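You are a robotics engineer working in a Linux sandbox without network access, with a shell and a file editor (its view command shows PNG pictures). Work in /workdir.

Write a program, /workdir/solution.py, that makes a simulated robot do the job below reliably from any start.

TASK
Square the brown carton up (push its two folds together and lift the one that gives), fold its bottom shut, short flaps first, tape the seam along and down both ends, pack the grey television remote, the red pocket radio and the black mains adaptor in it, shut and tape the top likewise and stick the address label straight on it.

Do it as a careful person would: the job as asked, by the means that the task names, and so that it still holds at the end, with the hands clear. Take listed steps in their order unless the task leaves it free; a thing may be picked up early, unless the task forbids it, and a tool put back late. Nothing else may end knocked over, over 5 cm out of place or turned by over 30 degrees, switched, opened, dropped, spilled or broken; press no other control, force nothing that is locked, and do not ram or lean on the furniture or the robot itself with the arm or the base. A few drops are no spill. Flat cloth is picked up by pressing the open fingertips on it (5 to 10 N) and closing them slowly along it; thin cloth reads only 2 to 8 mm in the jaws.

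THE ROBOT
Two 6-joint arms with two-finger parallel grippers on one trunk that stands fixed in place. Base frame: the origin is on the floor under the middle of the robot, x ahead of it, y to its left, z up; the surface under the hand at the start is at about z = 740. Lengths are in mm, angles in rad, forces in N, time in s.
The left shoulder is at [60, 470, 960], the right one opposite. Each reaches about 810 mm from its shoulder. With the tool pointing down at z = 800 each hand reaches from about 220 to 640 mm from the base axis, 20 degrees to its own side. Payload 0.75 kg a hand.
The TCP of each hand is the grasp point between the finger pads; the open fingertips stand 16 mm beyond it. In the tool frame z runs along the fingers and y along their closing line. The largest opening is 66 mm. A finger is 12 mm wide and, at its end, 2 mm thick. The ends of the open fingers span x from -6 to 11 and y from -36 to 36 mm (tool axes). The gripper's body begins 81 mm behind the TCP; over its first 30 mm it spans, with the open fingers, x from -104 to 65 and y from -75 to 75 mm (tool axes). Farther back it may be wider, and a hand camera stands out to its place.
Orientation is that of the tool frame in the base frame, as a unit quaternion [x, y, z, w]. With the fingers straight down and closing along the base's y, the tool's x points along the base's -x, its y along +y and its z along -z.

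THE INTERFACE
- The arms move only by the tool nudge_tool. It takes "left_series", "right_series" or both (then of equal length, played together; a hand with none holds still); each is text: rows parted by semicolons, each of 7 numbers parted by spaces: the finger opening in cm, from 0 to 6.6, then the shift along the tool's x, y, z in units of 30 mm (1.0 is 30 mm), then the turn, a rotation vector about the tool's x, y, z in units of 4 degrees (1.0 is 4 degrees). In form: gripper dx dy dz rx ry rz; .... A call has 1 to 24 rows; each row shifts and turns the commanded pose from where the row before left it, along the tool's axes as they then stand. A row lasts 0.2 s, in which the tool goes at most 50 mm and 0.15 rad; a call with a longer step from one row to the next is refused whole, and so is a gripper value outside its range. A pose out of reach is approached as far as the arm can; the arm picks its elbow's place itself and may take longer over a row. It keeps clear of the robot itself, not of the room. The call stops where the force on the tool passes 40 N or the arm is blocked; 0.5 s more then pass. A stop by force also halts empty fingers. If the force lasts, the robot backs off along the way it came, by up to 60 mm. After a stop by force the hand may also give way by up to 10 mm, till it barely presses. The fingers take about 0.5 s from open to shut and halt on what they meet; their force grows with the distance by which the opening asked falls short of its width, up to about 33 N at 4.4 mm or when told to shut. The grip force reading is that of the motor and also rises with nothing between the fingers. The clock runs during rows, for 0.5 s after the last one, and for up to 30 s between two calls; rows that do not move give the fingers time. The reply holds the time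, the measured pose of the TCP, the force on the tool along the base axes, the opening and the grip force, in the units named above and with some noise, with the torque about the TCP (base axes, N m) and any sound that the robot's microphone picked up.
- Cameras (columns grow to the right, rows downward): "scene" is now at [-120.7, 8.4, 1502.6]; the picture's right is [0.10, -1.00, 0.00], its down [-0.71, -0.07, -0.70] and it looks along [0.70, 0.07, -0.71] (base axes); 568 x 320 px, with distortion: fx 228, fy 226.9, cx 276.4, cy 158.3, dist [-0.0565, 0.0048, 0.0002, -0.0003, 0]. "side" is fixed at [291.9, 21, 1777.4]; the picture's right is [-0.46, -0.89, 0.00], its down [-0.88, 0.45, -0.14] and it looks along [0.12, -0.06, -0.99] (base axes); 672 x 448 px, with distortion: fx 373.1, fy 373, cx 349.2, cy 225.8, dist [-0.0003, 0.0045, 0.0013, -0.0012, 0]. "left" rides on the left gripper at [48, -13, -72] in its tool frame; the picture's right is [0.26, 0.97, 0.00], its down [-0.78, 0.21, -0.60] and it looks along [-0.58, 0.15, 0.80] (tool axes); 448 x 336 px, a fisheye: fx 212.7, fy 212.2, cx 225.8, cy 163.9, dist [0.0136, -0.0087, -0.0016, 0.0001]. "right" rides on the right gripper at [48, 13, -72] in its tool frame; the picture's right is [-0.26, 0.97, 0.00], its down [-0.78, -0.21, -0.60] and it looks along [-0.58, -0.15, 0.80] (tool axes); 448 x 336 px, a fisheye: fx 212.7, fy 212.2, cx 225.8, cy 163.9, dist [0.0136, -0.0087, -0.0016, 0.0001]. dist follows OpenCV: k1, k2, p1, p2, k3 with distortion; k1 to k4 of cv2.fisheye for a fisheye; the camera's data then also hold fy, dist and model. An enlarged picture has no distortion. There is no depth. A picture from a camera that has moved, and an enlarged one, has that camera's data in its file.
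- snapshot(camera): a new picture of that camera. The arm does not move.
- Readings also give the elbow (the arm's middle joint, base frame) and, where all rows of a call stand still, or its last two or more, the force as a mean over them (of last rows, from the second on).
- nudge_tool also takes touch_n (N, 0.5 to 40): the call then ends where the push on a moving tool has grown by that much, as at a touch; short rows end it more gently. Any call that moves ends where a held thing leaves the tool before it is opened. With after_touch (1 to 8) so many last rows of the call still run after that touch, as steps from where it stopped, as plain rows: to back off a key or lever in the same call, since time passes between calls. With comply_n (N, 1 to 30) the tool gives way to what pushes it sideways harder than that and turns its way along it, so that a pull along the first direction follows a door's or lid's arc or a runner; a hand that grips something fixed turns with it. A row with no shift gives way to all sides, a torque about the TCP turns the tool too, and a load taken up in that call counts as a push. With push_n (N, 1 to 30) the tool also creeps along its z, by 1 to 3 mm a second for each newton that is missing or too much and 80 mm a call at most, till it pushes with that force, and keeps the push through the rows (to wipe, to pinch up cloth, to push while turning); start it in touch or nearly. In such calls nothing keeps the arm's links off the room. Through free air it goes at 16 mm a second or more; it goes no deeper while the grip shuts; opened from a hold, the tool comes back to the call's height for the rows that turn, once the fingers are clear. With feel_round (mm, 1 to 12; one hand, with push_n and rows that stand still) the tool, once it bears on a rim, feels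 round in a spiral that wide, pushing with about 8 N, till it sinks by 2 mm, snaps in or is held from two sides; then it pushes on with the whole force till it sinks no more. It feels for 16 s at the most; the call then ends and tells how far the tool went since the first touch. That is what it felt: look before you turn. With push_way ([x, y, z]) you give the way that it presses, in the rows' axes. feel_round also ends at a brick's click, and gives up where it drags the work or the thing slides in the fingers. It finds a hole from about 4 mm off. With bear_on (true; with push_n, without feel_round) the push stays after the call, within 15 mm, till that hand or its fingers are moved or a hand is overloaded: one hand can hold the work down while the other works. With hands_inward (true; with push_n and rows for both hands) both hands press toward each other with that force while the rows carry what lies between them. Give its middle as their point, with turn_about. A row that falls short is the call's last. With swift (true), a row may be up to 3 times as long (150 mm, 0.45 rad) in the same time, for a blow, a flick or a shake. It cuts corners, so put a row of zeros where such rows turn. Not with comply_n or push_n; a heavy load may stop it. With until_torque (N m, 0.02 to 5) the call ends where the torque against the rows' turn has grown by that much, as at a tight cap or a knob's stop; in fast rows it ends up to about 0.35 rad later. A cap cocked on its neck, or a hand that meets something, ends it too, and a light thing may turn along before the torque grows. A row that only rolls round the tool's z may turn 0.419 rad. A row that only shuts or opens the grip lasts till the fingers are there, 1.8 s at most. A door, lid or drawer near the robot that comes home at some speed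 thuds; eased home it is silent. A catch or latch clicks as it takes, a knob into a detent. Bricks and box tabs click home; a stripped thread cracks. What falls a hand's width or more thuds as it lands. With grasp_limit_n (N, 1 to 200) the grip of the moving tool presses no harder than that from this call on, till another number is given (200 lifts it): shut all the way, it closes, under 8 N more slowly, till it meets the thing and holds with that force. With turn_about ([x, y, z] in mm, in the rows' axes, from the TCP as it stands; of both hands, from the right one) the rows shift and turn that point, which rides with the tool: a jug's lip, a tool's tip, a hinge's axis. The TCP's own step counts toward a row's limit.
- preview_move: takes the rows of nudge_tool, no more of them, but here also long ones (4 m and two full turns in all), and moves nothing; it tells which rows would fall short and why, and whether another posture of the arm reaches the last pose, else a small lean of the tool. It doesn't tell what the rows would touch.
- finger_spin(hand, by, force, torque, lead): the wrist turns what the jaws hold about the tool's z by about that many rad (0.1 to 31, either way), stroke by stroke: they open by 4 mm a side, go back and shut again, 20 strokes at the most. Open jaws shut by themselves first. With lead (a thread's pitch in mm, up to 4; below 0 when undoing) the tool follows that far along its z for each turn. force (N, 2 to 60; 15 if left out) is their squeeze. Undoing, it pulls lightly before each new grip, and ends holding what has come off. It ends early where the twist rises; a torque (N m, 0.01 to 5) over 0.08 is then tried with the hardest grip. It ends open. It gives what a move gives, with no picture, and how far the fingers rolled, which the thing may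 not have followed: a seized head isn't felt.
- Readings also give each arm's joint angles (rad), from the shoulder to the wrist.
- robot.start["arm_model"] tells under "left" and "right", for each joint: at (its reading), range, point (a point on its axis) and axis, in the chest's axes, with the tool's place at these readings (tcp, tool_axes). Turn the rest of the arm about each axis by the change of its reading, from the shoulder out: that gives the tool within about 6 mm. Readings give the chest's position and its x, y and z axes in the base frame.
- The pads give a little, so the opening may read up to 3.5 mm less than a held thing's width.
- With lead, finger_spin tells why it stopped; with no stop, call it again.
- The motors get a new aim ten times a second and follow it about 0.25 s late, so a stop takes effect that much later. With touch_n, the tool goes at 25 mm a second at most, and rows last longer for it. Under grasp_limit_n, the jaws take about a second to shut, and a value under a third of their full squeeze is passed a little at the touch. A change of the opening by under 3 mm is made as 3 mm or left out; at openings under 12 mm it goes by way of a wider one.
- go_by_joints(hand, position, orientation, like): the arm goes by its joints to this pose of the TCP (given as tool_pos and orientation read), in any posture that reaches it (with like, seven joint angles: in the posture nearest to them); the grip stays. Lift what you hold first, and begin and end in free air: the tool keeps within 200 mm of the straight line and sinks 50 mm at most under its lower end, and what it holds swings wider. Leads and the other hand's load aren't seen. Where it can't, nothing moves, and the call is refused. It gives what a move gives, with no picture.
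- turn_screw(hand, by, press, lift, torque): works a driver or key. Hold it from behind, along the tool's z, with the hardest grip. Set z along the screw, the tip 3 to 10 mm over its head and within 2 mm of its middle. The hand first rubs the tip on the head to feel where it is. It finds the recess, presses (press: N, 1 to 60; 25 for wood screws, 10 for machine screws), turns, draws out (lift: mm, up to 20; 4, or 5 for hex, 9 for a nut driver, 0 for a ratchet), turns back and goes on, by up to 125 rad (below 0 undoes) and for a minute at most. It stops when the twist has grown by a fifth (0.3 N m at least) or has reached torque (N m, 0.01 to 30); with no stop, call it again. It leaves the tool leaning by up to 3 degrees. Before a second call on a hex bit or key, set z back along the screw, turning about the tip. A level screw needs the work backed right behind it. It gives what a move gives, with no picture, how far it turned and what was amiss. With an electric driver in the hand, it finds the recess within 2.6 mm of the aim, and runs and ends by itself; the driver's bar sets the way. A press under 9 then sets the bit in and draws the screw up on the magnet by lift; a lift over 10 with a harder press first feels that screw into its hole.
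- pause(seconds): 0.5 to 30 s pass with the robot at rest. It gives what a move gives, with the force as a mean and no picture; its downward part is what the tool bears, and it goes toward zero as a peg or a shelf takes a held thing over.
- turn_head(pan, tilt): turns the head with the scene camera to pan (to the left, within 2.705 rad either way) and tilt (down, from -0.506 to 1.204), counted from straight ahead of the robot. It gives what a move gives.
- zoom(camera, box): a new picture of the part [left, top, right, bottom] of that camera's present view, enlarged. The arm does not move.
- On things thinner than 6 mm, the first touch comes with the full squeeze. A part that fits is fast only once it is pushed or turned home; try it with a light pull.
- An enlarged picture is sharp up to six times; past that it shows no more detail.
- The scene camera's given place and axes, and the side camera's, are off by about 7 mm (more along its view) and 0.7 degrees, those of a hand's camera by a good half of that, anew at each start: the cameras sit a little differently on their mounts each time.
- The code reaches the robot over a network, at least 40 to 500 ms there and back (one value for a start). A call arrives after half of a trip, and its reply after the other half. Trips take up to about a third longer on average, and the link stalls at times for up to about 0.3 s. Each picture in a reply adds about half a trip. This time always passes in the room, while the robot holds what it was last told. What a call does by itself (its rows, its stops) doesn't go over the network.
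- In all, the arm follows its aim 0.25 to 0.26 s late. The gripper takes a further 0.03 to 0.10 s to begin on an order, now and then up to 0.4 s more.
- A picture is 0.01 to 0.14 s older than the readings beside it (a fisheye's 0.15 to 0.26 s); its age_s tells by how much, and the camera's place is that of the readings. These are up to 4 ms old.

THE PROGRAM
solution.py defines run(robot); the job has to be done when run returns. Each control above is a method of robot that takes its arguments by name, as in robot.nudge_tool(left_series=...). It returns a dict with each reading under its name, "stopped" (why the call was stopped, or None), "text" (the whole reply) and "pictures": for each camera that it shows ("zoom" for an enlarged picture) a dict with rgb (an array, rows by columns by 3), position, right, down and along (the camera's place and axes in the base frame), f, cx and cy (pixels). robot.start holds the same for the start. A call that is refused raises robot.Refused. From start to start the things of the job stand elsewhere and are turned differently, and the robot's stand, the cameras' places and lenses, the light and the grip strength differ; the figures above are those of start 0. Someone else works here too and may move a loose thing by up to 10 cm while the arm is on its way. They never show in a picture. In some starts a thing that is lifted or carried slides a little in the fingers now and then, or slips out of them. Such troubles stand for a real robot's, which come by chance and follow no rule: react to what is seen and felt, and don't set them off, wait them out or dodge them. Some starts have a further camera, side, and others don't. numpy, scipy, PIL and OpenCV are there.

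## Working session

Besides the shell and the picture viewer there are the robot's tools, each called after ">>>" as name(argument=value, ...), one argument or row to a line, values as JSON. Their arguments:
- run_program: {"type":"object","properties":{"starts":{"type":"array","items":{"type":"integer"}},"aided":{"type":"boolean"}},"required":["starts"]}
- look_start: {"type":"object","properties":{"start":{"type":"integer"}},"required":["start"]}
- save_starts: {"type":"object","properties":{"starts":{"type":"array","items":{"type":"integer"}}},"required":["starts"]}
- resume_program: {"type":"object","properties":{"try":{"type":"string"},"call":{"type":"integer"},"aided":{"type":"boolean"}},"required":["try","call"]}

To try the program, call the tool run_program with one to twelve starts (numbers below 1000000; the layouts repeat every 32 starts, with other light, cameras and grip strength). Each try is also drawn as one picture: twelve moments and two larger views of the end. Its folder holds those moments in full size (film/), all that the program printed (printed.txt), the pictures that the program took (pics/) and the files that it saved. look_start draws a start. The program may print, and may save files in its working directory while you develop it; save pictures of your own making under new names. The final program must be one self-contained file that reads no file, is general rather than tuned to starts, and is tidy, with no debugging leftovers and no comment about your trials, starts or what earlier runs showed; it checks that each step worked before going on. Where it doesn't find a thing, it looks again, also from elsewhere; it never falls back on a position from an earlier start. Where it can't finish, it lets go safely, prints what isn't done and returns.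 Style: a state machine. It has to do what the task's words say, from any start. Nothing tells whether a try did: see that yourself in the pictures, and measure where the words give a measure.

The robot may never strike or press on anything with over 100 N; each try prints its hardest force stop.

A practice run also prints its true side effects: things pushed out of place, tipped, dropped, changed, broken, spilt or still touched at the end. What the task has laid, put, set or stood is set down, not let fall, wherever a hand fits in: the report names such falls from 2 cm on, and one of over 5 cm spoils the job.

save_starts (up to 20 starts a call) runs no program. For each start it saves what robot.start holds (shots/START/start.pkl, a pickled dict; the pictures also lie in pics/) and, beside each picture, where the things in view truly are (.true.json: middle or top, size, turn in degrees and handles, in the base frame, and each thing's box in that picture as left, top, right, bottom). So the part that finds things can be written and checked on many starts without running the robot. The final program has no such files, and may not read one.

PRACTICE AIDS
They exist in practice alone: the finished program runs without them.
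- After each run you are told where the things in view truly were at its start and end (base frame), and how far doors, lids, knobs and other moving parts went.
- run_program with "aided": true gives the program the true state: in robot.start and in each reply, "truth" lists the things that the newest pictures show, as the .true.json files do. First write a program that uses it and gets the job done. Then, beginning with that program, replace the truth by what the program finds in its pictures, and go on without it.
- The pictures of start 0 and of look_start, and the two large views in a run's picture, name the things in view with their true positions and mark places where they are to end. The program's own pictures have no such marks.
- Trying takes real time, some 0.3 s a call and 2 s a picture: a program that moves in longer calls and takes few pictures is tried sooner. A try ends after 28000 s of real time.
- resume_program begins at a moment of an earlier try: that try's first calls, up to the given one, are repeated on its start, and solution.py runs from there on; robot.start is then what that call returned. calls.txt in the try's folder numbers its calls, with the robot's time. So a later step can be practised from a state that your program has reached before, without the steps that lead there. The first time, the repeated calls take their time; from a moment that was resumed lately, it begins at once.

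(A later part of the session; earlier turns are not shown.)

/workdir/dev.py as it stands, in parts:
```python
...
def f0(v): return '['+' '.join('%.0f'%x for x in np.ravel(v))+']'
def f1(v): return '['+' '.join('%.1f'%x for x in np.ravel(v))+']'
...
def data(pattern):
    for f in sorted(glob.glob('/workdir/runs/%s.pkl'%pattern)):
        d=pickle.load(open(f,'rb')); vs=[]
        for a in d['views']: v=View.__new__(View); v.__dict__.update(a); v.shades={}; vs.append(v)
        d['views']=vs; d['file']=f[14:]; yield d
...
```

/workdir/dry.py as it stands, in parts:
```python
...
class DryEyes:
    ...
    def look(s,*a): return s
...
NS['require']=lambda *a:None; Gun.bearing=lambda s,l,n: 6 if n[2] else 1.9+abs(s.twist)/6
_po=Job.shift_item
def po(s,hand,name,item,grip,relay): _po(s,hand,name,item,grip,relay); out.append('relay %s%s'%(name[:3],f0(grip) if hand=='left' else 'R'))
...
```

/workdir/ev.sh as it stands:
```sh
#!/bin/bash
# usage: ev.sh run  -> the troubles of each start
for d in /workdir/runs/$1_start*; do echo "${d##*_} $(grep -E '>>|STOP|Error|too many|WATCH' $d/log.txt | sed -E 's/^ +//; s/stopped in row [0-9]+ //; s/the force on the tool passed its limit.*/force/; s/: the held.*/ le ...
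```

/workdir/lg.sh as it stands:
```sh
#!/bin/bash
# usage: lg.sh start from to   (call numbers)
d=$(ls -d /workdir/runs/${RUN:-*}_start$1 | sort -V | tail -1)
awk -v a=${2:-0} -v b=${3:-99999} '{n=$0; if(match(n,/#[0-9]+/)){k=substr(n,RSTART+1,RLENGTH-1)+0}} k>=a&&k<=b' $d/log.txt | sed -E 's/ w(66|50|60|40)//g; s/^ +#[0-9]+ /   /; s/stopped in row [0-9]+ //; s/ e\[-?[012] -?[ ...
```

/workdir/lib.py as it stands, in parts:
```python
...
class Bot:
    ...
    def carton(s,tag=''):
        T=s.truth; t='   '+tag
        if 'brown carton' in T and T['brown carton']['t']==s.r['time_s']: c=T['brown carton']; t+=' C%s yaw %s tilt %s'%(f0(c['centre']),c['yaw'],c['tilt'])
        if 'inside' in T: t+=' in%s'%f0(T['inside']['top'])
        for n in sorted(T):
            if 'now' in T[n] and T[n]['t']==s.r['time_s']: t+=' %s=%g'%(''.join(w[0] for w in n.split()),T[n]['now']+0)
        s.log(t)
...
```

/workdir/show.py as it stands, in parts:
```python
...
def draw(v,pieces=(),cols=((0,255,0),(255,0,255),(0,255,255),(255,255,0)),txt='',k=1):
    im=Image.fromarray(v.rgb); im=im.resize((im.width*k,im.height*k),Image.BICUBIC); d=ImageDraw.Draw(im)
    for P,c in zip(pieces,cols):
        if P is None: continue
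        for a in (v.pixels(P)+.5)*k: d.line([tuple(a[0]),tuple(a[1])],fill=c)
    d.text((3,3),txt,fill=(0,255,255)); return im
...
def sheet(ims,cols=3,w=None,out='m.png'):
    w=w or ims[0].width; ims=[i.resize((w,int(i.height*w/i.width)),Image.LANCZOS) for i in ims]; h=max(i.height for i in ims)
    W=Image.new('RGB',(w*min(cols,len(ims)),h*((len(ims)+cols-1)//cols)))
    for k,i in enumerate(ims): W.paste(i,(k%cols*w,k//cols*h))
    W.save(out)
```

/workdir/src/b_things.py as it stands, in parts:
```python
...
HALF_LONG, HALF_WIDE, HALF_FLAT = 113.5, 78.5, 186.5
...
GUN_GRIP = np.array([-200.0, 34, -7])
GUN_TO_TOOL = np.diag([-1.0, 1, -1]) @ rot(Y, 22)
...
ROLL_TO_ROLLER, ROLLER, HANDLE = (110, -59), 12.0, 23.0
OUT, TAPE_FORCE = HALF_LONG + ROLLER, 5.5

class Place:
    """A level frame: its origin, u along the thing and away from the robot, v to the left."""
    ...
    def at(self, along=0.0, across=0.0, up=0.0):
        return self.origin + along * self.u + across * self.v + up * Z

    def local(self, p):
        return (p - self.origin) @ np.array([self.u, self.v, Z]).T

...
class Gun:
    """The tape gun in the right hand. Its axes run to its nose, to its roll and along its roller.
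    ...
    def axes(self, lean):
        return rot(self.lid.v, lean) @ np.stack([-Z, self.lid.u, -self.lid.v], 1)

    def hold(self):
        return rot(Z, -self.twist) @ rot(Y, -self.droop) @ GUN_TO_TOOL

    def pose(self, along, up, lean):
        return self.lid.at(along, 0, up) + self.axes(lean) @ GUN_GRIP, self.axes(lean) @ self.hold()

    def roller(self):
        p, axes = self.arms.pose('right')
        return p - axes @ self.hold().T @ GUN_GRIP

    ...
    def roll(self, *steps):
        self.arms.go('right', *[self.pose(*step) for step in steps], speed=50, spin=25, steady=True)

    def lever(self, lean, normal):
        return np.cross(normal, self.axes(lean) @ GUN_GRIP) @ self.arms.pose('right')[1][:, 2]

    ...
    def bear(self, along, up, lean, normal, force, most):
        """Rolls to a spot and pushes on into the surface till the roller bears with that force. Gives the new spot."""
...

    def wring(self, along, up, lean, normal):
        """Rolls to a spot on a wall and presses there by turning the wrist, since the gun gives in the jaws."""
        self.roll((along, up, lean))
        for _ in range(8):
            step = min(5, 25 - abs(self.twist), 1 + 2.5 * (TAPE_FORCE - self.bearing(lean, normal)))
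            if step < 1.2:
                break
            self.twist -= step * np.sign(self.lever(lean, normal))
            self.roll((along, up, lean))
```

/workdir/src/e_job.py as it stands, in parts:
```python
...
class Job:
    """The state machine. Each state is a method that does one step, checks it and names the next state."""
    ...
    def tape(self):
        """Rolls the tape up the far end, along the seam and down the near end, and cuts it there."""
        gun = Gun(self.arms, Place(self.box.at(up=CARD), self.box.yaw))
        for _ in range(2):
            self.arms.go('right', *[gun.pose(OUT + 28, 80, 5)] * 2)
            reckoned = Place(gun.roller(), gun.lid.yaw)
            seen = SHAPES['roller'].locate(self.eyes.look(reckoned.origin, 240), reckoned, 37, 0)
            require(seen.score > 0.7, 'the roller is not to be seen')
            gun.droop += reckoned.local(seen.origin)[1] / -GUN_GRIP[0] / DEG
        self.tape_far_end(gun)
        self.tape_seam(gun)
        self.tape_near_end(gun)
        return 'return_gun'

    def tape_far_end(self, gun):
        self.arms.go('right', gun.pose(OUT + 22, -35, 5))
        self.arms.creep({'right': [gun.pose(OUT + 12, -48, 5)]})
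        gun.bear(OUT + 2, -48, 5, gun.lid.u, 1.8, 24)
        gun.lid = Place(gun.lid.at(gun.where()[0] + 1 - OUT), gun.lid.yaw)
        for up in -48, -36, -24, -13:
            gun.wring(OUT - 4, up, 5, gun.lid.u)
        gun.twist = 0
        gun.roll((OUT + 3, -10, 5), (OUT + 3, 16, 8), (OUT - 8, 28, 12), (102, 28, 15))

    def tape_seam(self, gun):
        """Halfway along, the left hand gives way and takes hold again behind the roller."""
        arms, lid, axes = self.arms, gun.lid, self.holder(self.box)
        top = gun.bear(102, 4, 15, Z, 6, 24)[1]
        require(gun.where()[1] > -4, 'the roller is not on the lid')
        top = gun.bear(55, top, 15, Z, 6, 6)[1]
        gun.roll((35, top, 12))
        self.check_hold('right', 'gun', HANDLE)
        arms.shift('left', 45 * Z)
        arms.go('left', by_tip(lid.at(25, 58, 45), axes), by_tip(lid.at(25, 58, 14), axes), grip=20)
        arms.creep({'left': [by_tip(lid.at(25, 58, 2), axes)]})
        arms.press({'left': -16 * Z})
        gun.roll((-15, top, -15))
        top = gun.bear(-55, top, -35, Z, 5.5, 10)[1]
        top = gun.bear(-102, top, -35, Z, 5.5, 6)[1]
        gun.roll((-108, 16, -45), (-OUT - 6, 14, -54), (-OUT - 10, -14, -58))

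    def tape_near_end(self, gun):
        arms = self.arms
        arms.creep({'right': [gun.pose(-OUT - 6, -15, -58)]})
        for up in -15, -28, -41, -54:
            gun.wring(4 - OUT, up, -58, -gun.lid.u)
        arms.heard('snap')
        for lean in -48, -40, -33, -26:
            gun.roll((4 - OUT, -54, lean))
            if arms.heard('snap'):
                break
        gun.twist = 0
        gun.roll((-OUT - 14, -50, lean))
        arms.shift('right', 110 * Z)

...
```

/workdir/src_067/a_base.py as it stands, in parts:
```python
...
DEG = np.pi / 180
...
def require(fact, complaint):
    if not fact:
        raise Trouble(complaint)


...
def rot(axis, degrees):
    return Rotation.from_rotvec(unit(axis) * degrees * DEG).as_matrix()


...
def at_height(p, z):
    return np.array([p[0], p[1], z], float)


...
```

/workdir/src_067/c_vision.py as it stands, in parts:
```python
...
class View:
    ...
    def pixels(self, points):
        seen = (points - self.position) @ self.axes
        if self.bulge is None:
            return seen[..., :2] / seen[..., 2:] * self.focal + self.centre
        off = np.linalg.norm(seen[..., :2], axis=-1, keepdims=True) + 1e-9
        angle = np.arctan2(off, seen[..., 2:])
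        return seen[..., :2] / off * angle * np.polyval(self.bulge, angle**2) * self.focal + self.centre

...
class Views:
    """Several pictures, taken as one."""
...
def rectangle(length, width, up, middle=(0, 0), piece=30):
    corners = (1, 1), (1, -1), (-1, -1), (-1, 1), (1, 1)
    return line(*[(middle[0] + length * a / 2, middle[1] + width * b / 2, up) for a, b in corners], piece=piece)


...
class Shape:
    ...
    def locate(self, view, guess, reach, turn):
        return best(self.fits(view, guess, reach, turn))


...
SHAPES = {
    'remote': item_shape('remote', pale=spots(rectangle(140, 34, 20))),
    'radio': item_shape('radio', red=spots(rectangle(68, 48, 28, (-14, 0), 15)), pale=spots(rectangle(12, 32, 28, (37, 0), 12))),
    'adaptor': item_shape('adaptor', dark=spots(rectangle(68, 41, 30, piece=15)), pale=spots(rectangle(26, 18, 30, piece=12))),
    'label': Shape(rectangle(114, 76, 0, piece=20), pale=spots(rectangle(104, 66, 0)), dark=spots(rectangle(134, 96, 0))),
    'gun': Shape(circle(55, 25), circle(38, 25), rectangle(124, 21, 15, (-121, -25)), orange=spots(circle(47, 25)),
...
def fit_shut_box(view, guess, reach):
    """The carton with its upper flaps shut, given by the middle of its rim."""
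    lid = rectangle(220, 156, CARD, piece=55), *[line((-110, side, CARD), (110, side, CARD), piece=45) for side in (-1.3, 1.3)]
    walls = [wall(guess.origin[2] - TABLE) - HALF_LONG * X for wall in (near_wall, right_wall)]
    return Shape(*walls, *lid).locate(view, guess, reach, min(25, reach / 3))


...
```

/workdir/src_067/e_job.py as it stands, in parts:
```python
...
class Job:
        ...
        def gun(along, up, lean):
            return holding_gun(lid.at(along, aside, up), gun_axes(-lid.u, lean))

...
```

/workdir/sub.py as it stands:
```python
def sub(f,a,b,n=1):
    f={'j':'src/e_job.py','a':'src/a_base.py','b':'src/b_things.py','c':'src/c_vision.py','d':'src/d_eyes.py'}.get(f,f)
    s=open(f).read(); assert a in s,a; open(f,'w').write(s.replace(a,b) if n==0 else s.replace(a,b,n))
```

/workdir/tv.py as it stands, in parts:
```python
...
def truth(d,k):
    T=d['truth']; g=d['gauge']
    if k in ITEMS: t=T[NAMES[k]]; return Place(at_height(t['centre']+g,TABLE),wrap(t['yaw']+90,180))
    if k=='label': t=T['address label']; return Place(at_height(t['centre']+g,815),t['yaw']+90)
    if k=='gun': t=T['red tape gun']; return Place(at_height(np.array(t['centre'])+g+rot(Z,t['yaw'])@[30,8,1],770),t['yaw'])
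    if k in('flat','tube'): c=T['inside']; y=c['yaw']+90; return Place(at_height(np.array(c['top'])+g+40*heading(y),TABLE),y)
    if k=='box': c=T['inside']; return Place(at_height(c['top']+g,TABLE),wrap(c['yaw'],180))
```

```bash
cd /workdir && python3 - <<'E'
from sub import sub
sub('b',"return rot(Z, -self.twist) @ rot(Y, -self.droop) @ GUN_TO_TOOL","return rot(Y, -self.droop) @ GUN_TO_TOOL @ rot(Z, self.twist)")
sub('b',"""        return self.lid.at(along, 0, up) + self.axes(lean) @ GUN_GRIP, self.axes(lean) @ self.hold()
""","""        axes = self.axes(lean) @ rot(Y, max(0, self.droop - 8))
        return self.lid.at(along, -2, up) + axes @ GUN_GRIP, axes @ self.hold()
""")
sub('b',"def wring(self, along, up, lean, normal):","def wring(self, along, up, lean, normal, slip):")
sub('b',"""            self.twist -= step * np.sign(self.lever(lean, normal))
""","""            self.twist -= step * np.sign(self.lever(lean, normal))
            self.droop += step * slip
""")
sub('b',"OUT, TAPE_FORCE = HALF_LONG + ROLLER, 5.5","OUT, TAPE_FORCE = HALF_LONG + ROLLER, 5.3")
sub('j',"""            reckoned = Place(gun.roller(), gun.lid.yaw)
            seen = SHAPES['roller'].locate(self.eyes.look(reckoned.origin, 240), reckoned, 37, 0)
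            require(seen.score > 0.7, 'the roller is not to be seen')
            gun.droop += reckoned.local(seen.origin)[1] / -GUN_GRIP[0] / DEG
        self.tape_far_end(gun)
        self.tape_seam(gun)
        self.tape_near_end(gun)
        return 'return_gun'
""","""            require(self.sight_roller(gun), 'the roller is not to be seen')
        self.tape_far_end(gun)
        self.sight_roller(gun)
        self.tape_seam(gun)
        self.tape_near_end(gun)
        return 'return_gun'

    def sight_roller(self, gun):
        \"\"\"Sees how far the gun has turned in the jaws.\"\"\"
        reckoned = Place(gun.roller(), gun.lid.yaw)
        seen = SHAPES['roller'].locate(self.eyes.look(reckoned.origin, 240), reckoned, 37, 0)
        print('roller', reckoned.local(seen.origin).round(), round(seen.score, 2))
        if seen.score > 0.7:
            gun.droop += reckoned.local(seen.origin)[1] / -GUN_GRIP[0] / DEG
        return seen.score > 0.7
""")
sub('j',"gun.wring(OUT - 4, up, 5, gun.lid.u)","gun.wring(OUT - 4, up, 5, gun.lid.u, 0.2)")
sub('j',"gun.wring(4 - OUT, up, -58, -gun.lid.u)","gun.wring(4 - OUT, up, -58, -gun.lid.u, 0.06)")
sub('j',"gun.roll((OUT + 3, -10, 5), (OUT + 3, 16, 8), (OUT - 8, 28, 12), (102, 28, 15))","gun.roll((OUT + 3, -10, 5), (OUT + 3, 16, 5), *[(OUT - 8, 32, 5)] * 3)")
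sub('j',"""        top = gun.bear(102, 4, 15, Z, 6, 24)[1]
""","""        gun.roll((102, 28, 15))
        top = gun.bear(102, 4, 15, Z, 6, 24)[1]
""")
sub('dry.py',"_po=Job.shift_item","""_gi2=Gun.__init__
def gi2(s,*a): _gi2(s,*a); s.droop=float(os.environ.get('DROOP',0))
Gun.__init__=gi2
_po=Job.shift_item""")
E
for d in 0 4 8; do echo droop $d; DROOP=$d python3 dry.py 0 2 4 6 7 9 11 16 18 19 20 21 27 | grep -E '!|cannot|tilt0|no room|Error'; done
```

```text
droop 0
droop 4
droop 8
```

```bash
cd /workdir && ls runs | grep -E '^06[4-7]' | tr '\n' ' '; W=200 bash ev.sh 067; RUN=067 W=170 bash lg.sh 38 0 150 | awk '/^== fold_short/{on=1} /^== fold_long/{on=0} on' | head -50
```

```text
064_start12 064_start19 064_start22 064_start27 064_start29 064_start8 065_start29 066_start29 067_start33 067_start38 067_start39 067_start48 067_start51 067_start53 067_start55 067_start59 start33 #97 STOP (right hand) left|#98 STOP (right hand) left|#98 fold_short: the arm was (right hand) left|#217 covered [(0.69), (0.81), (0.26)]|#224 fold_long: the open carton is not to be seen|#233 fold_long: the open carton is not to be seen|#242 fold_long: the open carton is not to be seen|#251 fold_long: the open carton is not to be seen|#253 Not done: bottom shut and taped, things packed, top shut and taped, label stuck on|too many setbacks| END fold_long call 244 t 450
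start38 #117 STOP (right hand) left|#202 covered [(0.84), (1.0), (0.9)]|#287 stowed remote [ 6. 38.  0.] 0 0.8|#325 stowed adaptor [  4. -26.   0.] 0 0.82|#345 stowed radio [ -0. -11.  30.] -89 0.76|#380 STOP (right hand) left|#418 STOP (right hand) left|#432 STOP (left hand): force|#502 covered [(0.86), (1.0), (0.82)]| END done call 544 t 956
start39 #58 STOP (right hand): force|#59 STOP (right hand): force|#59 square: the arm was (right hand): force|#157 fold_short: the open carton is not to be seen|#166 fold_short: the open carton is not to be seen|too many setbacks| END fold_short call 159 t 312
start48 #115 arrange: the flat carton does not go where there is room|too many setbacks| END arrange call 110 t 150
start51 #60 STOP (right hand): force|#208 covered [(0.74), (0.0), (0.56)]|#257 tape: the roller is not on the lid|#280 covered [(0.55), (0.0), (0.44)]|#330 tape: the roller is not on the lid|#357 covered [(0.15), (0.0), (0.0)]|#364 fold_long: the open carton is not to be seen|too many setbacks| END fold_long call 357 t 588
start53 #98 STOP (right hand) left|#130 STOP (left hand): force|#131 STOP (right hand): force|#131 fold_long: the arm was (right hand): force|#174 tape: the right hand does not reach [ 626.  -94. 1194.]|#195 covered [(0.03), (0.0), (0.0)]|#202 fold_long: the open carton is not to be seen|#211 fold_long: the open carton is not to be seen|#220 fold_long: the open carton is not to be seen|#222 Not done: bottom shut and taped, things packed, top shut and taped, label stuck on|too many setbacks| END fold_long call 213 t 357
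start55 #98 STOP (right hand) left|#217 covered [(0.02), (0.0), (0.0)]|#224 fold_long: the open carton is not to be seen|#233 fold_long: the open carton is not to be seen|#242 fold_long: the open carton is not to be seen|#251 fold_long: the open carton is not to be seen|#253 Not done: bottom shut and taped, things packed, top shut and taped, label stuck on| END done call 253 t 450
start59 #110 STOP (right hand) left|#131 STOP (right hand) left|#223 covered [(0.0), (0.0), (0.51)]|#307 covered [(0.0), (0.0), (0.5)]|#331 STOP (right hand) left|#331 take_gun: the arm was (right hand) left|#337 STOP (right hand): force|#338 STOP (right hand): force|#338 letting go: the arm was (right hand): force|#366 tape: the roller is not on the lid|#388 covered [(0.02), (0.0), (0.25)]|too many setbacks| END check_tape call 377 t 669
== fold_short call 84 t 126
   see open carton (1) [423 -177] y-10 s0.69 [3 5 6 -2] err[1 0] 0.3
#86 crease_short:266 |R[315 -153 1004] F[-10 -12 -4]
#87 crease_short:267 |R[314 -149 955] F[2 2 8]
#88 crease_short:268 |R[315 -149 953] F[4 5 10] w2 || in[425 -179 901] y-9 sq88
#89 crease_short:269 |R[336 -155 952] F[-16 -11 0] w2 || in[427 -181 902] y-8 sq89 rb22
#90 crease_short:270 |R[354 -158 936] F[-20 -12 -1] w2 || in[427 -180 901] y-8 sq88 rb48
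#91 crease_short:271 |R[362 -159 929] F[20 12 4] w25 || in[430 -180 901] y-8 sq88 rb44
#92 crease_short:272 |R[377 -160 920] F[17 13 6] w46 || in[431 -180 901] y-9 sq90 ft2 rb51
#93 crease_short:273 |R[385 -162 925] F[12 12 5] w45 || in[431 -180 901] y-9 sq90 rb62
#94 crease_short:274 |R[386 -164 894] e[3 -2 -0] F[6 2 10] w45 || in[430 -181 902] y-8 sq89 rb102
#95 crease_short:275 |R[328 -155 981] F[12 15 4] w52 || in[422 -179 901] y-8 sq89 rb51
#96 crease_short:276 |R[329 -153 913] e[3 -0 0] F[2 3 9] w52 || in[422 -179 901] y-8 sq89 rb76
#97 crease_short:277 |R[326 -152 884] e[-2 1 4] F[2 4 10] w52 || in[422 -178 901] y-7 sq89 rb117
#98 crease_short:278 |R[323 -151 881] F[11 11 4] w22 || in[426 -178 901] y-7 sq87 rb138
#100 crease_short:280 |R[321 -152 881] F[4 3 1] w44 || in[426 -179 901] y-7 sq87 rb126
#101 crease_short:281 |R[331 -154 1000] e[1 -0 -3] F[-1 -0 -9] w44 || in[421 -179 901] y-7 sq87 rb94
#102 fold_short:241 |R[331 -538 1054] F[12 -3 5]
   see open carton (1) [418 -177] y-8 s0.70 [96 4 -4 -1] err[-0 -2] -0.8
   see open carton (1) [419 -176] y-6 s0.69 [96 4 -2 -0] err[1 -2] 0.5
#105 crease_short:266 |R[530 -172 1001] F[-26 -16 -12]
#106 crease_short:267 |R[532 -170 955] F[29 18 6]
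#107 crease_short:268 |R[531 -170 953] F[-6 -3 -3] w2 || in[419 -182 901] y-5 sq88 rb84
#108 crease_short:269 |R[511 -173 953] e[2 -3 3] F[17 11 2] w2 || in[420 -185 903] y-6 t91 sq87 lb22 rb84
#109 crease_short:270 |R[493 -168 939] e[1 0 3] F[11 10 1] w3 || in[420 -182 903] y-7 t92 sq87 bt-2 lb48 rb84
#110 crease_short:271 |R[483 -167 930] e[1 -0 3] F[0 -1 -4] w24 || in[411 -181 901] y-7 sq89 lb44 rb84
#111 crease_short:272 |R[469 -164 922] e[2 1 3] F[-8 -11 3] w45 || in[409 -181 901] y-8 sq88 lb49 rb84
#112 crease_short:273 |R[460 -164 924] F[-14 -10 1] w45 || in[408 -180 901] y-8 sq88 lb63 rb84
#113 crease_short:274 |R[459 -163 892] e[-4 2 -3] F[2 3 10] w44 || in[409 -180 902] y-8 sq88 lb108 rb84
#114 crease_short:275 |R[519 -174 981] F[-24 -13 -9] w52 || in[420 -183 901] y-8 sq88 lb54 rb84
#115 crease_short:276 |R[520 -172 917] e[0 -1 4] F[4 2 8] w52 || in[420 -183 901] y-8 sq88 lb71 rb84
#116 crease_short:277 |R[519 -172 881] F[5 3 10] w52 || in[420 -183 901] y-8 sq88 lb120 rb84
   STOP (right hand): the held thing left the tool; the commanded pose is now the
#118 crease_short:278 |R[521 -171 880] F[-15 -8 -6] w21 || in[416 -184 901] y-7 sq90 lb141 rb84
#120 crease_short:280 |R[523 -170 883] e[1 2 3] F[-0 1 0] w44 || in[419 -183 901] y-6 sq89 lb122 rb84
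#121 crease_short:281 |R[515 -171 1017] e[-1 -0 13] F[-25 -16 -11] w44 || in[422 -184 901] y-7 sq89 lb86 rb84
#122 fold_short:241 |R[326 -540 1061] e[-4 -1 6] F[11 -3 8]
   see open carton (1) [423 -179] y-6 s0.70 [86 85 2 -2] err[4 0] 0.7
```

```bash
cd /workdir && for s in 39 53; do echo "#### $s"; RUN=067 W=150 bash lg.sh $s 0 170 | awk '/^== fold_short/{on=1} /^== take_gun/{on=0} on' | sed -E 's/ F\[[^]]*\]//; s/crease_short//' | head -48; done; RUN=067 W=170 bash lg.sh 39 40 80 | head -40
```

```text
#### 39
== fold_short call 113 t 196
   see open carton (1) [370 -178] y-10 s0.68 [16 4 6 -3] err[-0 2] 0.7
#115 :266 |R[261 -152 1003]
#116 :267 |R[261 -149 954]
#117 :268 |R[261 -149 953] w2 || in[370 -179 901] y-10 sq88
#118 :269 |R[285 -154 953] e[2 0 3] w2 || in[374 -180 903] y-9 sq89 rb22
#119 :270 |R[301 -159 936] w2 || in[372 -180 901] y-9 sq89 rb49
#120 :271 |R[307 -157 927] e[-4 2 0] w25 || in[375 -180 901] y-9 sq89 rb44
#121 :272 |R[325 -161 921] w46 || in[383 -181 901] y-9 sq87 rb48
#122 :273 |R[330 -162 926] e[0 0 3] w45 || in[383 -182 901] y-9 sq87 rb57
#123 :274 |R[333 -165 892] e[3 -2 -2] w45 || in[382 -183 901] y-10 sq88 bt2 rb108
#124 :275 |R[272 -154 984] w52 || in[372 -184 901] y-9 sq88 rb54
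#125 :276 |R[273 -153 914] w52 || in[372 -184 901] y-9 sq88 rb75
#126 :277 |R[276 -152 883] e[1 1 3] w52 || in[372 -183 901] y-9 sq88 rb120
#127 :278 |R[272 -151 882] w22 || in[372 -182 903] y-9 sq88 rb139
#129 :280 |R[269 -152 881] w44 || in[372 -183 901] y-8 sq88 rb129
#130 :281 |R[274 -153 1002] w44 || in[366 -182 901] y-8 sq87 rb95
#131 fold_short:241 |R[331 -538 1053]
   see open carton (1) [367 -179] y-8 s0.71 [96 2 -2 -2] err[-3 2] -0.2
   see open carton (1) [368 -181] y-9 s0.70 [96 2 2 0] err[-1 -0] -0.6
#134 :266 |R[477 -182 1002]
#135 :267 |R[483 -180 956]
#136 :268 |R[483 -180 954] w2 || in[370 -184 903] y-7 sq88 rb84
#137 :269 |R[462 -180 952] e[3 -2 2] w2 || in[368 -186 902] y-8 sq87 lb22 rb84
#138 :270 |R[441 -175 941] e[-0 0 5] w3 || in[366 -183 904] y-9 t92 sq87 bt-2 lb48 rb84
#139 :271 |R[433 -175 928] w24 || in[352 -183 901] y-9 sq89 lb41 rb84
#140 :272 |R[416 -170 915] e[-1 2 -3] w46 || in[331 -179 901] y-9 sq88 lb25 rb84
#141 :273 |R[411 -169 923] w45 || in[327 -177 901] y-8 sq87 lb22 rb84
#142 :274 |R[412 -172 894] w45 || in[320 -176 901] y-8 sq88 lb22 rb84
#143 :275 |R[468 -183 984] e[-1 -3 1] w52 || in[321 -176 901] y-8 sq88 lb19 rb84
#144 :276 |R[471 -182 911] w52
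#145 :277 |R[467 -177 885] e[-1 2 5] w52 || in[317 -175 901] y-7 sq87 lb24 rb84
#146 :278 |R[470 -178 884] e[-1 2 4] w21 || in[322 -175 904] y-7 sq87 lb27 rb84
#148 :280 |R[473 -178 885] e[1 2 5] w44 || in[323 -175 905] y-7 sq87 lb28 rb84
#149 :281 |R[468 -179 1004] e[3 1 1] w44 || in[318 -174 901] y-7 sq87 lb22 rb84
#150 fold_short:241 |R[330 -542 1052] e[1 -4 -3]
#154 find_box:231 |R[244 -301 1013] e[-0 -4 -1]
#155 find_box:231 |R[244 -301 1014] e[-0 -3 -0]
#157 find_box:231 |R[329 -539 1054]
   see open carton (4)
   >> fold_short: the open carton is not to be seen
#158 let_go:58 |L[329 405 1061] e[-0 3 6]
#159 let_go:58 |R[329 -541 1055]
== fold_short call 159 t 312
#163 find_box:231 |R[247 -300 1015] e[3 -3 1]
#164 find_box:231 |R[247 -300 1015]
#166 find_box:231 |R[328 -540 1053]
   see open carton (4)
#### 53
== fold_short call 84 t 119
   see open carton (1) [381 -216] y-11 s0.64 [-4 6 -3 0] err[2 0] -0.5
#86 :266 |R[275 -185 1002]
#87 :267 |R[272 -187 956]
#88 :268 |R[272 -186 956] w2 || in[390 -219 901] y-11 sq88
#89 :269 |R[294 -191 952] w2 || in[393 -220 901] y-11 sq88 rb23
#90 :270 |R[314 -195 938] w2 || in[393 -220 901] y-11 sq89 rb50
#91 :271 |R[320 -196 927] w25 || in[395 -220 901] y-11 sq89 rb49
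#92 :272 |R[335 -198 920] w46 || in[398 -221 901] y-11 sq89 rb54
#93 :273 |R[343 -200 923] w45 || in[398 -220 901] y-11 sq89 rb66
#94 :274 |R[344 -201 895] e[3 -1 0] w45 || in[398 -221 901] y-11 sq89 rb105
#95 :275 |R[287 -188 983] e[3 1 -0] w52 || in[389 -219 901] y-10 sq89 rb52
#96 :276 |R[285 -187 916] e[1 1 3] w52 || in[389 -219 901] y-10 sq89 rb76
#97 :277 |R[286 -189 881] w52 || in[389 -219 901] y-10 sq89 rb122
   STOP (right hand): the held thing left the tool; the commanded pose is now the
#99 :278 |R[282 -188 880] w19 || in[393 -220 901] y-10 sq88 rb147
#101 :280 |R[281 -188 882] w44 || in[391 -220 901] y-10 sq88 rb127
#102 :281 |R[288 -189 1009] e[-1 0 6] w44 || in[386 -219 901] y-10 sq88 rb86
#103 fold_short:241 |R[327 -536 1057] e[-2 2 3]
   see open carton (1) [380 -215] y-10 s0.62 [91 7 -2 1] err[2 0] 0.3
   see open carton (1) [379 -215] y-11 s0.63 [92 6 -2 -0] err[2 1] -0.6
#107 :266 |R[488 -220 1001]
#108 :267 |R[493 -217 956]
#109 :268 |R[492 -217 955] e[1 3 -0] w2 || in[388 -221 902] y-9 sq88 rb86
#110 :269 |R[471 -217 952] w2 || in[387 -223 902] y-10 sq87 lb22 rb86
#111 :270 |R[453 -208 940] e[1 3 4] w3 || in[386 -214 903] y-13 t91 sq87 bt-2 lb49 rb86
#112 :271 |R[443 -211 928] w24 || in[374 -213 901] y-14 sq90 lb44 rb86
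#113 :272 |R[426 -206 916] e[-2 2 -3] w46 || in[350 -207 901] y-13 sq88 lb24 rb86
#114 :273 |R[423 -208 923] w45 || in[348 -206 901] y-13 sq88 lb22 rb86
#115 :274 |R[422 -207 895] w45 || in[340 -204 901] y-13 sq88 lb21 rb86
#116 :275 |R[480 -220 982] e[-0 -3 -1] w52 || in[343 -204 901] y-13 sq88 lb18 rb86
#117 :276 |R[481 -218 914] w52
#118 :277 |R[478 -216 887] e[0 1 7] w52 || in[340 -203 901] y-12 sq88 lb24 rb86
#119 :278 |R[480 -216 884] e[-2 2 4] w21 || in[349 -205 907] y-12 sq88 lb34 rb86
#121 :280 |R[482 -215 885] e[0 2 5] w43 || in[347 -204 905] y-12 sq88 lb31 rb86
#122 :281 |R[476 -217 1001] w44 || in[339 -203 901] y-12 sq88 lb21 rb86
#123 fold_short:241 |R[330 -540 1053]
   see open carton (1) [339 -203] y-12 s0.59 [97 98 -2 1] err[9 -3] 0.2
== fold_long call 124 t 216
   see open carton (1) [332 -199] y-11 s0.57 [91 91 -0 -1] err[2 1] 0.5
#127 fold_long:311 |L[364 -67 1019] e[-0 -1 6] |R[307 -317 1013] F[12 -0 4]
#128 fold_long:312 |L[360 -89 967] e[-0 -1 5] |R[311 -295 964] F[-11 -4 -2]
#129 fold_long:315 |L[377 -104 967] e[23 15 6] w58 |R[323 -276 954] e[3 -13 -7] F[-15 -28 -2] || in[360 -200 901] y-12 sq88 bb4 fb2 lb21 rb
   STOP (left hand): the force on the tool passed its limit at 40 N (the readings
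   STOP (right hand): the force on the tool passed its limit at 40 N (the reading
   >> fold_long: the arm was (right hand): the force on the tool passed its limit at 40 N (the readings are from after the stop); the commanded pose i
#132 withdraw:66 |L[385 -100 967] || in[365 -198 901] y-12 sq88 bb3 fb2 lb21 rb86
#133 rise:75 |L[382 -101 1034] e[-3 -1 16] || in[366 -186 901] y-12 sq88 lb21 rb86
   see adaptor (2) [567 110] y-6 s0.84 err[-2 -1] -0.3
   see gun (2) [488 -394] y12 s0.89 err[5 4] 0.9
#44 slide:139 |R[455 -180 831] e[-2 -3 1] F[-13 -11 1] || in[394 -94 818] y-79 t0 sq2
#45 slide:140 |R[457 -178 766] F[4 2 5]
#46 slide:141 |R[456 -177 751] e[-0 -0 4] F[-4 -3 13] || in[395 -94 819] y-79 t0 sq2
#47 slide:142 |R[456 -177 751] F[5 4 20] || in[395 -93 819] y-79 t0 sq2
#48 slide:143 |R[442 -172 751] e[5 -5 0] F[17 9 4] || in[379 -90 818] y-78 t0 sq2
#49 slide:144 |R[437 -167 839] e[1 -0 -3] F[-1 -2 -8] || in[376 -90 818] y-78 t0 sq2
#50 slide:145 |R[327 -538 1054] F[11 -2 5] || in[376 -90 818] y-78 t0
== arrange call 50 t 74
   see flat carton (1) [436 -153] y11 s0.57 err[1 3] -0.6
   see remote (1) [382 181] y-5 s0.83 err[-3 -0] 0.5
   see radio (1) [330 82] y3 s0.87 err[0 0] -0.0
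   see adaptor (1) [567 110] y-7 s0.85 err[-2 -1] -0.8
   see gun (1) [489 -394] y11 s0.89 err[5 3] 0.5
== square call 55 t 74
#56 square:161 |L[400 42 801] e[3 0 1] F[-10 11 3] |R[472 -336 801] F[-11 -3 4] w21 || in[376 -90 818] y-78 t0 sq2
   STOP (right hand): the force on the tool passed its limit at 41 N (the reading
   STOP (right hand): the force on the tool passed its limit at 40 N (the reading
   >> square: the arm was (right hand): the force on the tool passed its limit at 40 N (the readings are from after the stop); the commanded pose is now the measured one
#60 withdraw:66 |L[394 43 752] F[3 -1 -8] w54
#61 rise:75 |L[393 45 1033] e[-2 3 13] F[-14 16 -8] w54
#62 let_go:58 |L[325 402 1061] e[-5 1 6] F[11 -3 4]
#64 withdraw:66 |R[485 -328 793] F[6 2 -4] w35
#65 rise:75 |R[483 -328 1025] e[-2 1 6] F[0 0 -9] w35
#66 let_go:58 |R[325 -538 1063] e[-4 1 8] F[11 -3 5] || in[376 -90 818] y-78 t0
== find_carton call 67 t 102
== arrange call 68 t 102
   see flat carton (1) [433 -153] y13 s0.57 err[-2 2] 1.0
   see remote (1) [382 181] y-6 s0.83 err[-3 -0] 0.2
   see radio (1) [330 83] y3 s0.87 err[0 1] -0.0
   see adaptor (1) [567 110] y-7 s0.85 err[-2 -1] -0.8
   see gun (1) [499 -401] y7 s0.88 err[5 2] 0.3
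#74 slide:139 |R[436 -174 830] F[-12 -11 1] || in[376 -90 818] y-78 t0 sq2
#75 slide:140 |R[436 -173 764] F[4 2 5]
#76 slide:141 |R[436 -172 752] e[-1 1 5] F[-9 -6 14] || in[378 -90 819] y-78 t0 sq2
#77 slide:142 |R[437 -172 752] F[10 7 19] || in[378 -90 820] y-78 t1 sq2
#78 slide:143 |R[380 -195 751] e[3 -2 -0] F[14 10 4] || in[322 -111 819] y-79 t0 sq2
#79 slide:144 |R[375 -197 841] e[-1 -4 -1] F[-1 -1 -8] || in[321 -112 818] y-79 t0 sq2
#80 slide:145 |R[328 -537 1054] F[13 -3 5]
```

```bash
cd /workdir && cat plot.py | head -30; RUN=067 W=150 bash lg.sh 48 20 120 | grep -E 'see flat|slide:14[23]|==|>>' | sed -E 's/ F\[[^]]*\]//'; python3 dry.py $(seq 0 31) 2>&1 | cut -c1-150
```

```text
import cv2,numpy as np
def panel(sets,title='',w=230,h=200):
    im=np.full((h,w,3),255,np.uint8); P=np.vstack([np.c_[x,y] for x,y,c in sets]); lo,hi=P.min(0),P.max(0)+1e-9
    f=lambda x,y:(int(8+(x-lo[0])/(hi[0]-lo[0])*(w-16)),int(h-14-(y-lo[1])/(hi[1]-lo[1])*(h-30)))
    cv2.line(im,f(lo[0],0),f(hi[0],0),(200,200,200)); cv2.line(im,f(0,lo[1]),f(0,hi[1]),(200,200,200))
    for x,y,c in sets:
        for a,b in zip(x,y): cv2.circle(im,f(a,b),1,c,-1)
    cv2.putText(im,'%s y %.3g..%.3g'%(title,lo[1],hi[1]),(2,11),0,.38,(0,0,0)); cv2.putText(im,'x %.3g..%.3g'%(lo[0],hi[0]),(2,h-3),0,.38,(0,0,0)); return im
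== arrange call 33 t 42
   see flat carton (2) [432 -206] y3 s0.58 err[5 4] 0.2
#47 slide:142 |R[432 -224 751]
#48 slide:143 |R[371 -225 752] e[3 -0 1] || in[340 -132 819] y85 t0 sq2
== arrange call 50 t 72
   see flat carton (1) [372 -206] y-5 s0.56 err[6 3] 0.1
#59 slide:142 |R[371 -225 751]
#60 slide:143 |R[371 -225 752] e[3 0 1] || in[338 -133 818] y85 t0 sq2
== arrange call 62 t 87
   see flat carton (1) [370 -207] y-5 s0.56 err[5 3] 0.0
#71 slide:142 |R[367 -225 751] || in[336 -134 819] y85 t0 sq2
#72 slide:143 |R[366 -225 752] || in[336 -133 818] y85 t0 sq2
== arrange call 74 t 103
   see flat carton (1) [369 -207] y-5 s0.55 err[4 3] -0.7
#83 slide:142 |R[367 -227 751]
#84 slide:143 |R[366 -226 751] || in[334 -135 818] y85 t0 sq2
== arrange call 86 t 118
   see flat carton (1) [369 -208] y-5 s0.56 err[5 2] -0.9
#95 slide:142 |R[368 -226 752] || in[334 -135 819] y85 t0 sq2
#96 slide:143 |R[367 -227 752] || in[334 -135 818] y85 t0 sq2
== arrange call 98 t 134
   see flat carton (1) [368 -208] y-5 s0.55 err[5 2] -0.2
#107 slide:142 |R[365 -228 751] || in[334 -134 819] y85 t0 sq2
#108 slide:143 |R[366 -228 752] e[3 -1 1] || in[336 -134 819] y84 t0 sq2
== arrange call 110 t 150
   see flat carton (1) [367 -209] y-7 s0.56 err[4 2] -0.7
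   >> arrange: the flat carton does not go where there is room
0 741 [350 -195] slide[0 -20] y0>0 | tilt14
1 768 [399 -195] slide[-80 50] y-2>12 | tilt14
2 742 [350 -195] slide[-30 40] y-13>4 | tilt14
3 721 [395 -195] slide[-10 -30] y-13>-4 | tilt14
4 743 [405 -195] slide[-80 0] y7>8 | tilt14
5 744 [373 -195] slide[-60 -10] y-12>8 | tilt14
6 745 [405 -195] slide[-10 40] y1>12 | tilt26
7 741 [359 -195] slide[-30 -10] y11>-4 | tilt14
8 765 [377 -195] slide[-60 10] y14>0 | tilt14
9 741 [350 -195] slide[-20 0] y7>-4 | tilt14
10 746 [405 -195] slide[-100 20] y22>8 | tilt14
11 726 [350 -195] tilt14
12 744 [371 -195] slide[-50 -50] y6>-4 | tilt14
13 719 [375 -195] slide[0 -20] y2>0 | tilt14
14 743 [356 -195] slide[-60 10] y6>8 | tilt14
15 766 [387 -195] slide[30 10] y9>12 | tilt14
16 765 [386 -195] slide[-60 10] y3>-12 | tilt14
17 744 [361 -195] slide[-90 -20] y12>4 | tilt14
18 741 [350 -195] slide[0 0] y-14>0 | tilt14
19 741 [350 -195] slide[-10 -20] y-15>0 | tilt14
20 741 [350 -195] slide[-20 0] y6>0 | tilt14
21 697 [386 -224] slide[-50 20] y7>8 | tilt26
22 719 [388 -195] slide[0 10] y3>0 | tilt14
23 698 [375 -227] slide[-50 -40] y0>8 | tilt30
24 768 [402 -195] slide[-10 -10] y-17>4 | tilt14
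25 746 [368 -195] slide[-50 10] y-14>8 | tilt14
26 767 [373 -195] slide[-90 0] y3>8 | tilt14
27 746 [364 -195] slide[-50 -30] y0>4 | tilt14
28 718 [375 -195] slide[0 -20] y0>0 | tilt14
29 718 [375 -195] slide[0 -20] y0>0 | tilt14
30 718 [375 -195] slide[0 -20] y0>0 | tilt14
31 718 [375 -195] slide[0 -20] y0>0 | tilt14
```

```bash
cd /workdir && ls runs/*/data | grep -oE '_[a-z_-]+\.pkl' | sort | uniq -c; cat t4.py | head -40; cat tv.py | head -40; cat v.py; cat show.py
```

```text
     55 _adaptor.pkl
      1 _after-check_label.pkl
     14 _after-check_tape.pkl
      1 _after-find_carton.pkl
      1 _after-find_side.pkl
      3 _after-pack.pkl
      8 _after-square.pkl
     15 _after-tape.pkl
      6 _bench.pkl
     27 _box.pkl
     12 _check.pkl
      1 _far.pkl
     24 _flat-carton.pkl
      6 _flat.pkl
     57 _gun.pkl
     16 _label.pkl
     75 _open-carton.pkl
      7 _opened-carton.pkl
     58 _radio.pkl
     51 _remote.pkl
      2 _roller.pkl
     27 _shut-carton.pkl
      4 _tube.pkl
from tv import *
for d in data('064_start*/data/*_[bc][oh]*'):
    v=d['views'][0]; T=truth(d,'box'); rim=835.5 if d['upright'] else 907.5; g=Place(at_height(T.at(10,-12),rim),T.yaw+3); n=d['file'][9:].replace('data/','')
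    if d['state'] in('tape','turn_over','take_label') and '17' not in n[3:5]:
        p=fit_shut_box(v,g,24); print(n,f0(T.local(p.origin)[:2]),f1(p.yaw-T.yaw),'%.2f'%p.score,end=' | ')
from show import *
import time
def truth(d,k):
    T=d['truth']; g=d['gauge']
    if k in ITEMS: t=T[NAMES[k]]; return Place(at_height(t['centre']+g,TABLE),wrap(t['yaw']+90,180))
    if k=='label': t=T['address label']; return Place(at_height(t['centre']+g,815),t['yaw']+90)
    if k=='gun': t=T['red tape gun']; return Place(at_height(np.array(t['centre'])+g+rot(Z,t['yaw'])@[30,8,1],770),t['yaw'])
    if k in('flat','tube'): c=T['inside']; y=c['yaw']+90; return Place(at_height(np.array(c['top'])+g+40*heading(y),TABLE),y)
    if k=='box': c=T['inside']; return Place(at_height(c['top']+g,TABLE),wrap(c['yaw'],180))
from show import *
ims=[]
for pat in sys.argv[1:]:
  for d in data(pat):
    box=Place(d['box']['origin'],d['box']['yaw'])
    for v in d['views'][-2:]:
        im=Image.fromarray(v.rgb)
        if v.camera=='right':
            c=v.pixels(box.at(HALF_LONG,0,-25)); im=im.crop((c[0]-100,c[1]-60,c[0]+100,c[1]+55))
        im=im.resize((380,214),Image.LANCZOS); ImageDraw.Draw(im).text((3,3),d['file'][:22],fill=(0,255,255)); ims.append(im)
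sheet(ims,4,380)
from dev import *
from PIL import Image, ImageDraw
def draw(v,pieces=(),cols=((0,255,0),(255,0,255),(0,255,255),(255,255,0)),txt='',k=1):
    im=Image.fromarray(v.rgb); im=im.resize((im.width*k,im.height*k),Image.BICUBIC); d=ImageDraw.Draw(im)
    for P,c in zip(pieces,cols):
        if P is None: continue
        for a in (v.pixels(P)+.5)*k: d.line([tuple(a[0]),tuple(a[1])],fill=c)
    d.text((3,3),txt,fill=(0,255,255)); return im
def at(pieces,pl): return placed(pieces,np.array([np.r_[pl.origin,pl.yaw]]))[0]
def sheet(ims,cols=3,w=None,out='m.png'):
    w=w or ims[0].width; ims=[i.resize((w,int(i.height*w/i.width)),Image.LANCZOS) for i in ims]; h=max(i.height for i in ims)
    W=Image.new('RGB',(w*min(cols,len(ims)),h*((len(ims)+cols-1)//cols)))
    for k,i in enumerate(ims): W.paste(i,(k%cols*w,k//cols*h))
    W.save(out)
```

```bash
cd /workdir && cat > t5.py <<'E'
from show import *
from tv import truth
ims=[]
for d in data('*/data/*_shut-carton'):
    T=truth(d,'box'); rim=835.5 if d['upright'] else 907.5; T=Place(at_height(T.origin,rim),T.yaw)
    vs=d['views'][:2]; n=d['file'].replace('data/','').replace('_shut-carton.pkl','').replace('start','')
    g=Place(T.at(8,-9),T.yaw+3)
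    r=[]
    for v in (Views(*vs),vs[0],vs[1]):
        p=fit_shut_box(v,g,24); r.append('%s %s %.2f'%(f0(T.local(p.origin)[:2]),f1(p.yaw-T.yaw),p.score))
    print(n,d['state'][:9],int(d['upright']),'%.0f'%(d['t']-d['truth']['inside']['t']),' | '.join(r))
    if d['state']=='take_gun' and len(ims)<12:
        lid = [rectangle(220, 156, CARD, piece=55)]+[wall(rim - TABLE) - HALF_LONG * X for wall in (near_wall, right_wall)]
        P=at(np.concatenate(lid),T)
        ims.append(draw(vs[0],[],txt=n))
        c=vs[1].pixels(T.origin); im=draw(vs[1],[],k=3); ims.append(im.crop((c[0]*3-300,c[1]*3-170,c[0]*3+300,c[1]*3+230)))
sheet(ims[:8],4,400)
E
python3 t5.py
```

```text
067_33/158 take_gun 0 0 [4 2] [-0.4] 0.41 | [4 2] [-0.5] 0.41 | [-4 -1] [-2.1] 0.42
067_33/212 check_tap 0 0 [1 1] [-0.9] 0.39 | [5 1] [-0.2] 0.42 | [-5 -2] [0.1] 0.42
067_38/140 take_gun 0 0 [11 -1] [-0.2] 0.39 | [10 11] [7.4] 0.42 | [3 -5] [1.1] 0.46
067_38/197 check_tap 0 0 [10 -0] [0.1] 0.40 | [10 -0] [0.1] 0.40 | [3 -4] [1.1] 0.44
067_38/444 take_gun 1 0 [6 -1] [-0.4] 0.40 | [5 -0] [1.0] 0.43 | [3 -3] [0.8] 0.43
067_38/497 check_tap 1 0 [2 -0] [0.1] 0.40 | [7 0] [0.8] 0.37 | [4 -29] [-0.5] 0.45
067_38/543 check_lab 1 0 [6 -0] [-0.3] 0.39 | [5 0] [0.7] 0.40 | [5 -29] [0.8] 0.44
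067_51/140 take_gun 0 0 [-0 1] [-0.4] 0.38 | [3 1] [0.1] 0.44 | [-7 -3] [2.8] 0.46
067_51/203 check_tap 0 0 [-1 1] [-0.6] 0.41 | [3 1] [-0.2] 0.45 | [-6 1] [2.3] 0.45
067_51/233 take_gun 0 0 [-0 2] [-0.1] 0.40 | [3 2] [0.3] 0.42 | [-7 -1] [2.6] 0.46
067_51/275 check_tap 0 0 [2 0] [-0.6] 0.42 | [3 0] [-0.4] 0.37 | [1 0] [-0.9] 0.47
067_51/306 take_gun 0 0 [0 1] [-0.7] 0.36 | [7 1] [0.1] 0.32 | [-3 -2] [0.2] 0.46
067_51/352 check_tap 0 0 [1 1] [-0.5] 0.38 | [9 0] [0.1] 0.32 | [3 3] [-1.8] 0.46
067_53/164 take_gun 0 0 [3 -1] [-0.8] 0.33 | [-9 7] [-0.4] 0.34 | [3 -2] [-1.4] 0.38
067_53/190 check_tap 0 0 [3 1] [0.1] 0.33 | [-9 7] [-0.3] 0.33 | [5 1] [-2.0] 0.37
067_55/144 take_gun 0 0 [-2 0] [0.6] 0.36 | [-3 0] [0.6] 0.41 | [-17 2] [-0.5] 0.36
067_55/212 check_tap 0 0 [-6 1] [-0.4] 0.33 | [-0 -0] [-0.1] 0.43 | [-16 2] [-3.0] 0.36
067_59/154 take_gun 0 0 [5 -1] [0.5] 0.44 | [6 -1] [0.2] 0.43 | [3 -6] [3.9] 0.48
067_59/218 check_tap 0 0 [4 -0] [0.6] 0.41 | [2 6] [0.8] 0.45 | [3 -3] [3.5] 0.44
067_59/238 take_gun 0 0 [8 -1] [-0.2] 0.44 | [4 6] [4.7] 0.46 | [5 -4] [-0.5] 0.49
067_59/302 check_tap 0 0 [4 -2] [0.4] 0.42 | [1 6] [0.2] 0.44 | [1 -4] [0.2] 0.45
067_59/322 take_gun 0 0 [8 -1] [-0.0] 0.44 | [7 7] [6.4] 0.45 | [7 -3] [1.3] 0.48
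067_59/344 take_gun 0 0 [6 1] [1.9] 0.40 | [3 7] [0.7] 0.43 | [5 -1] [-0.3] 0.45
067_59/383 check_tap 0 0 [1 -1] [0.1] 0.39 | [-4 11] [1.1] 0.34 | [-7 -11] [6.3] 0.46
075_38/208 check_tap 0 0 [7 1] [-0.7] 0.38 | [10 1] [0.8] 0.38 | [4 -1] [0.7] 0.45
076_59/226 check_tap 0 0 [4 3] [3.4] 0.41 | [3 5] [0.9] 0.46 | [5 -3] [1.8] 0.44
077_38/211 check_tap 0 0 [5 6] [4.1] 0.38 | [9 6] [4.2] 0.42 | [2 -3] [0.8] 0.45
```

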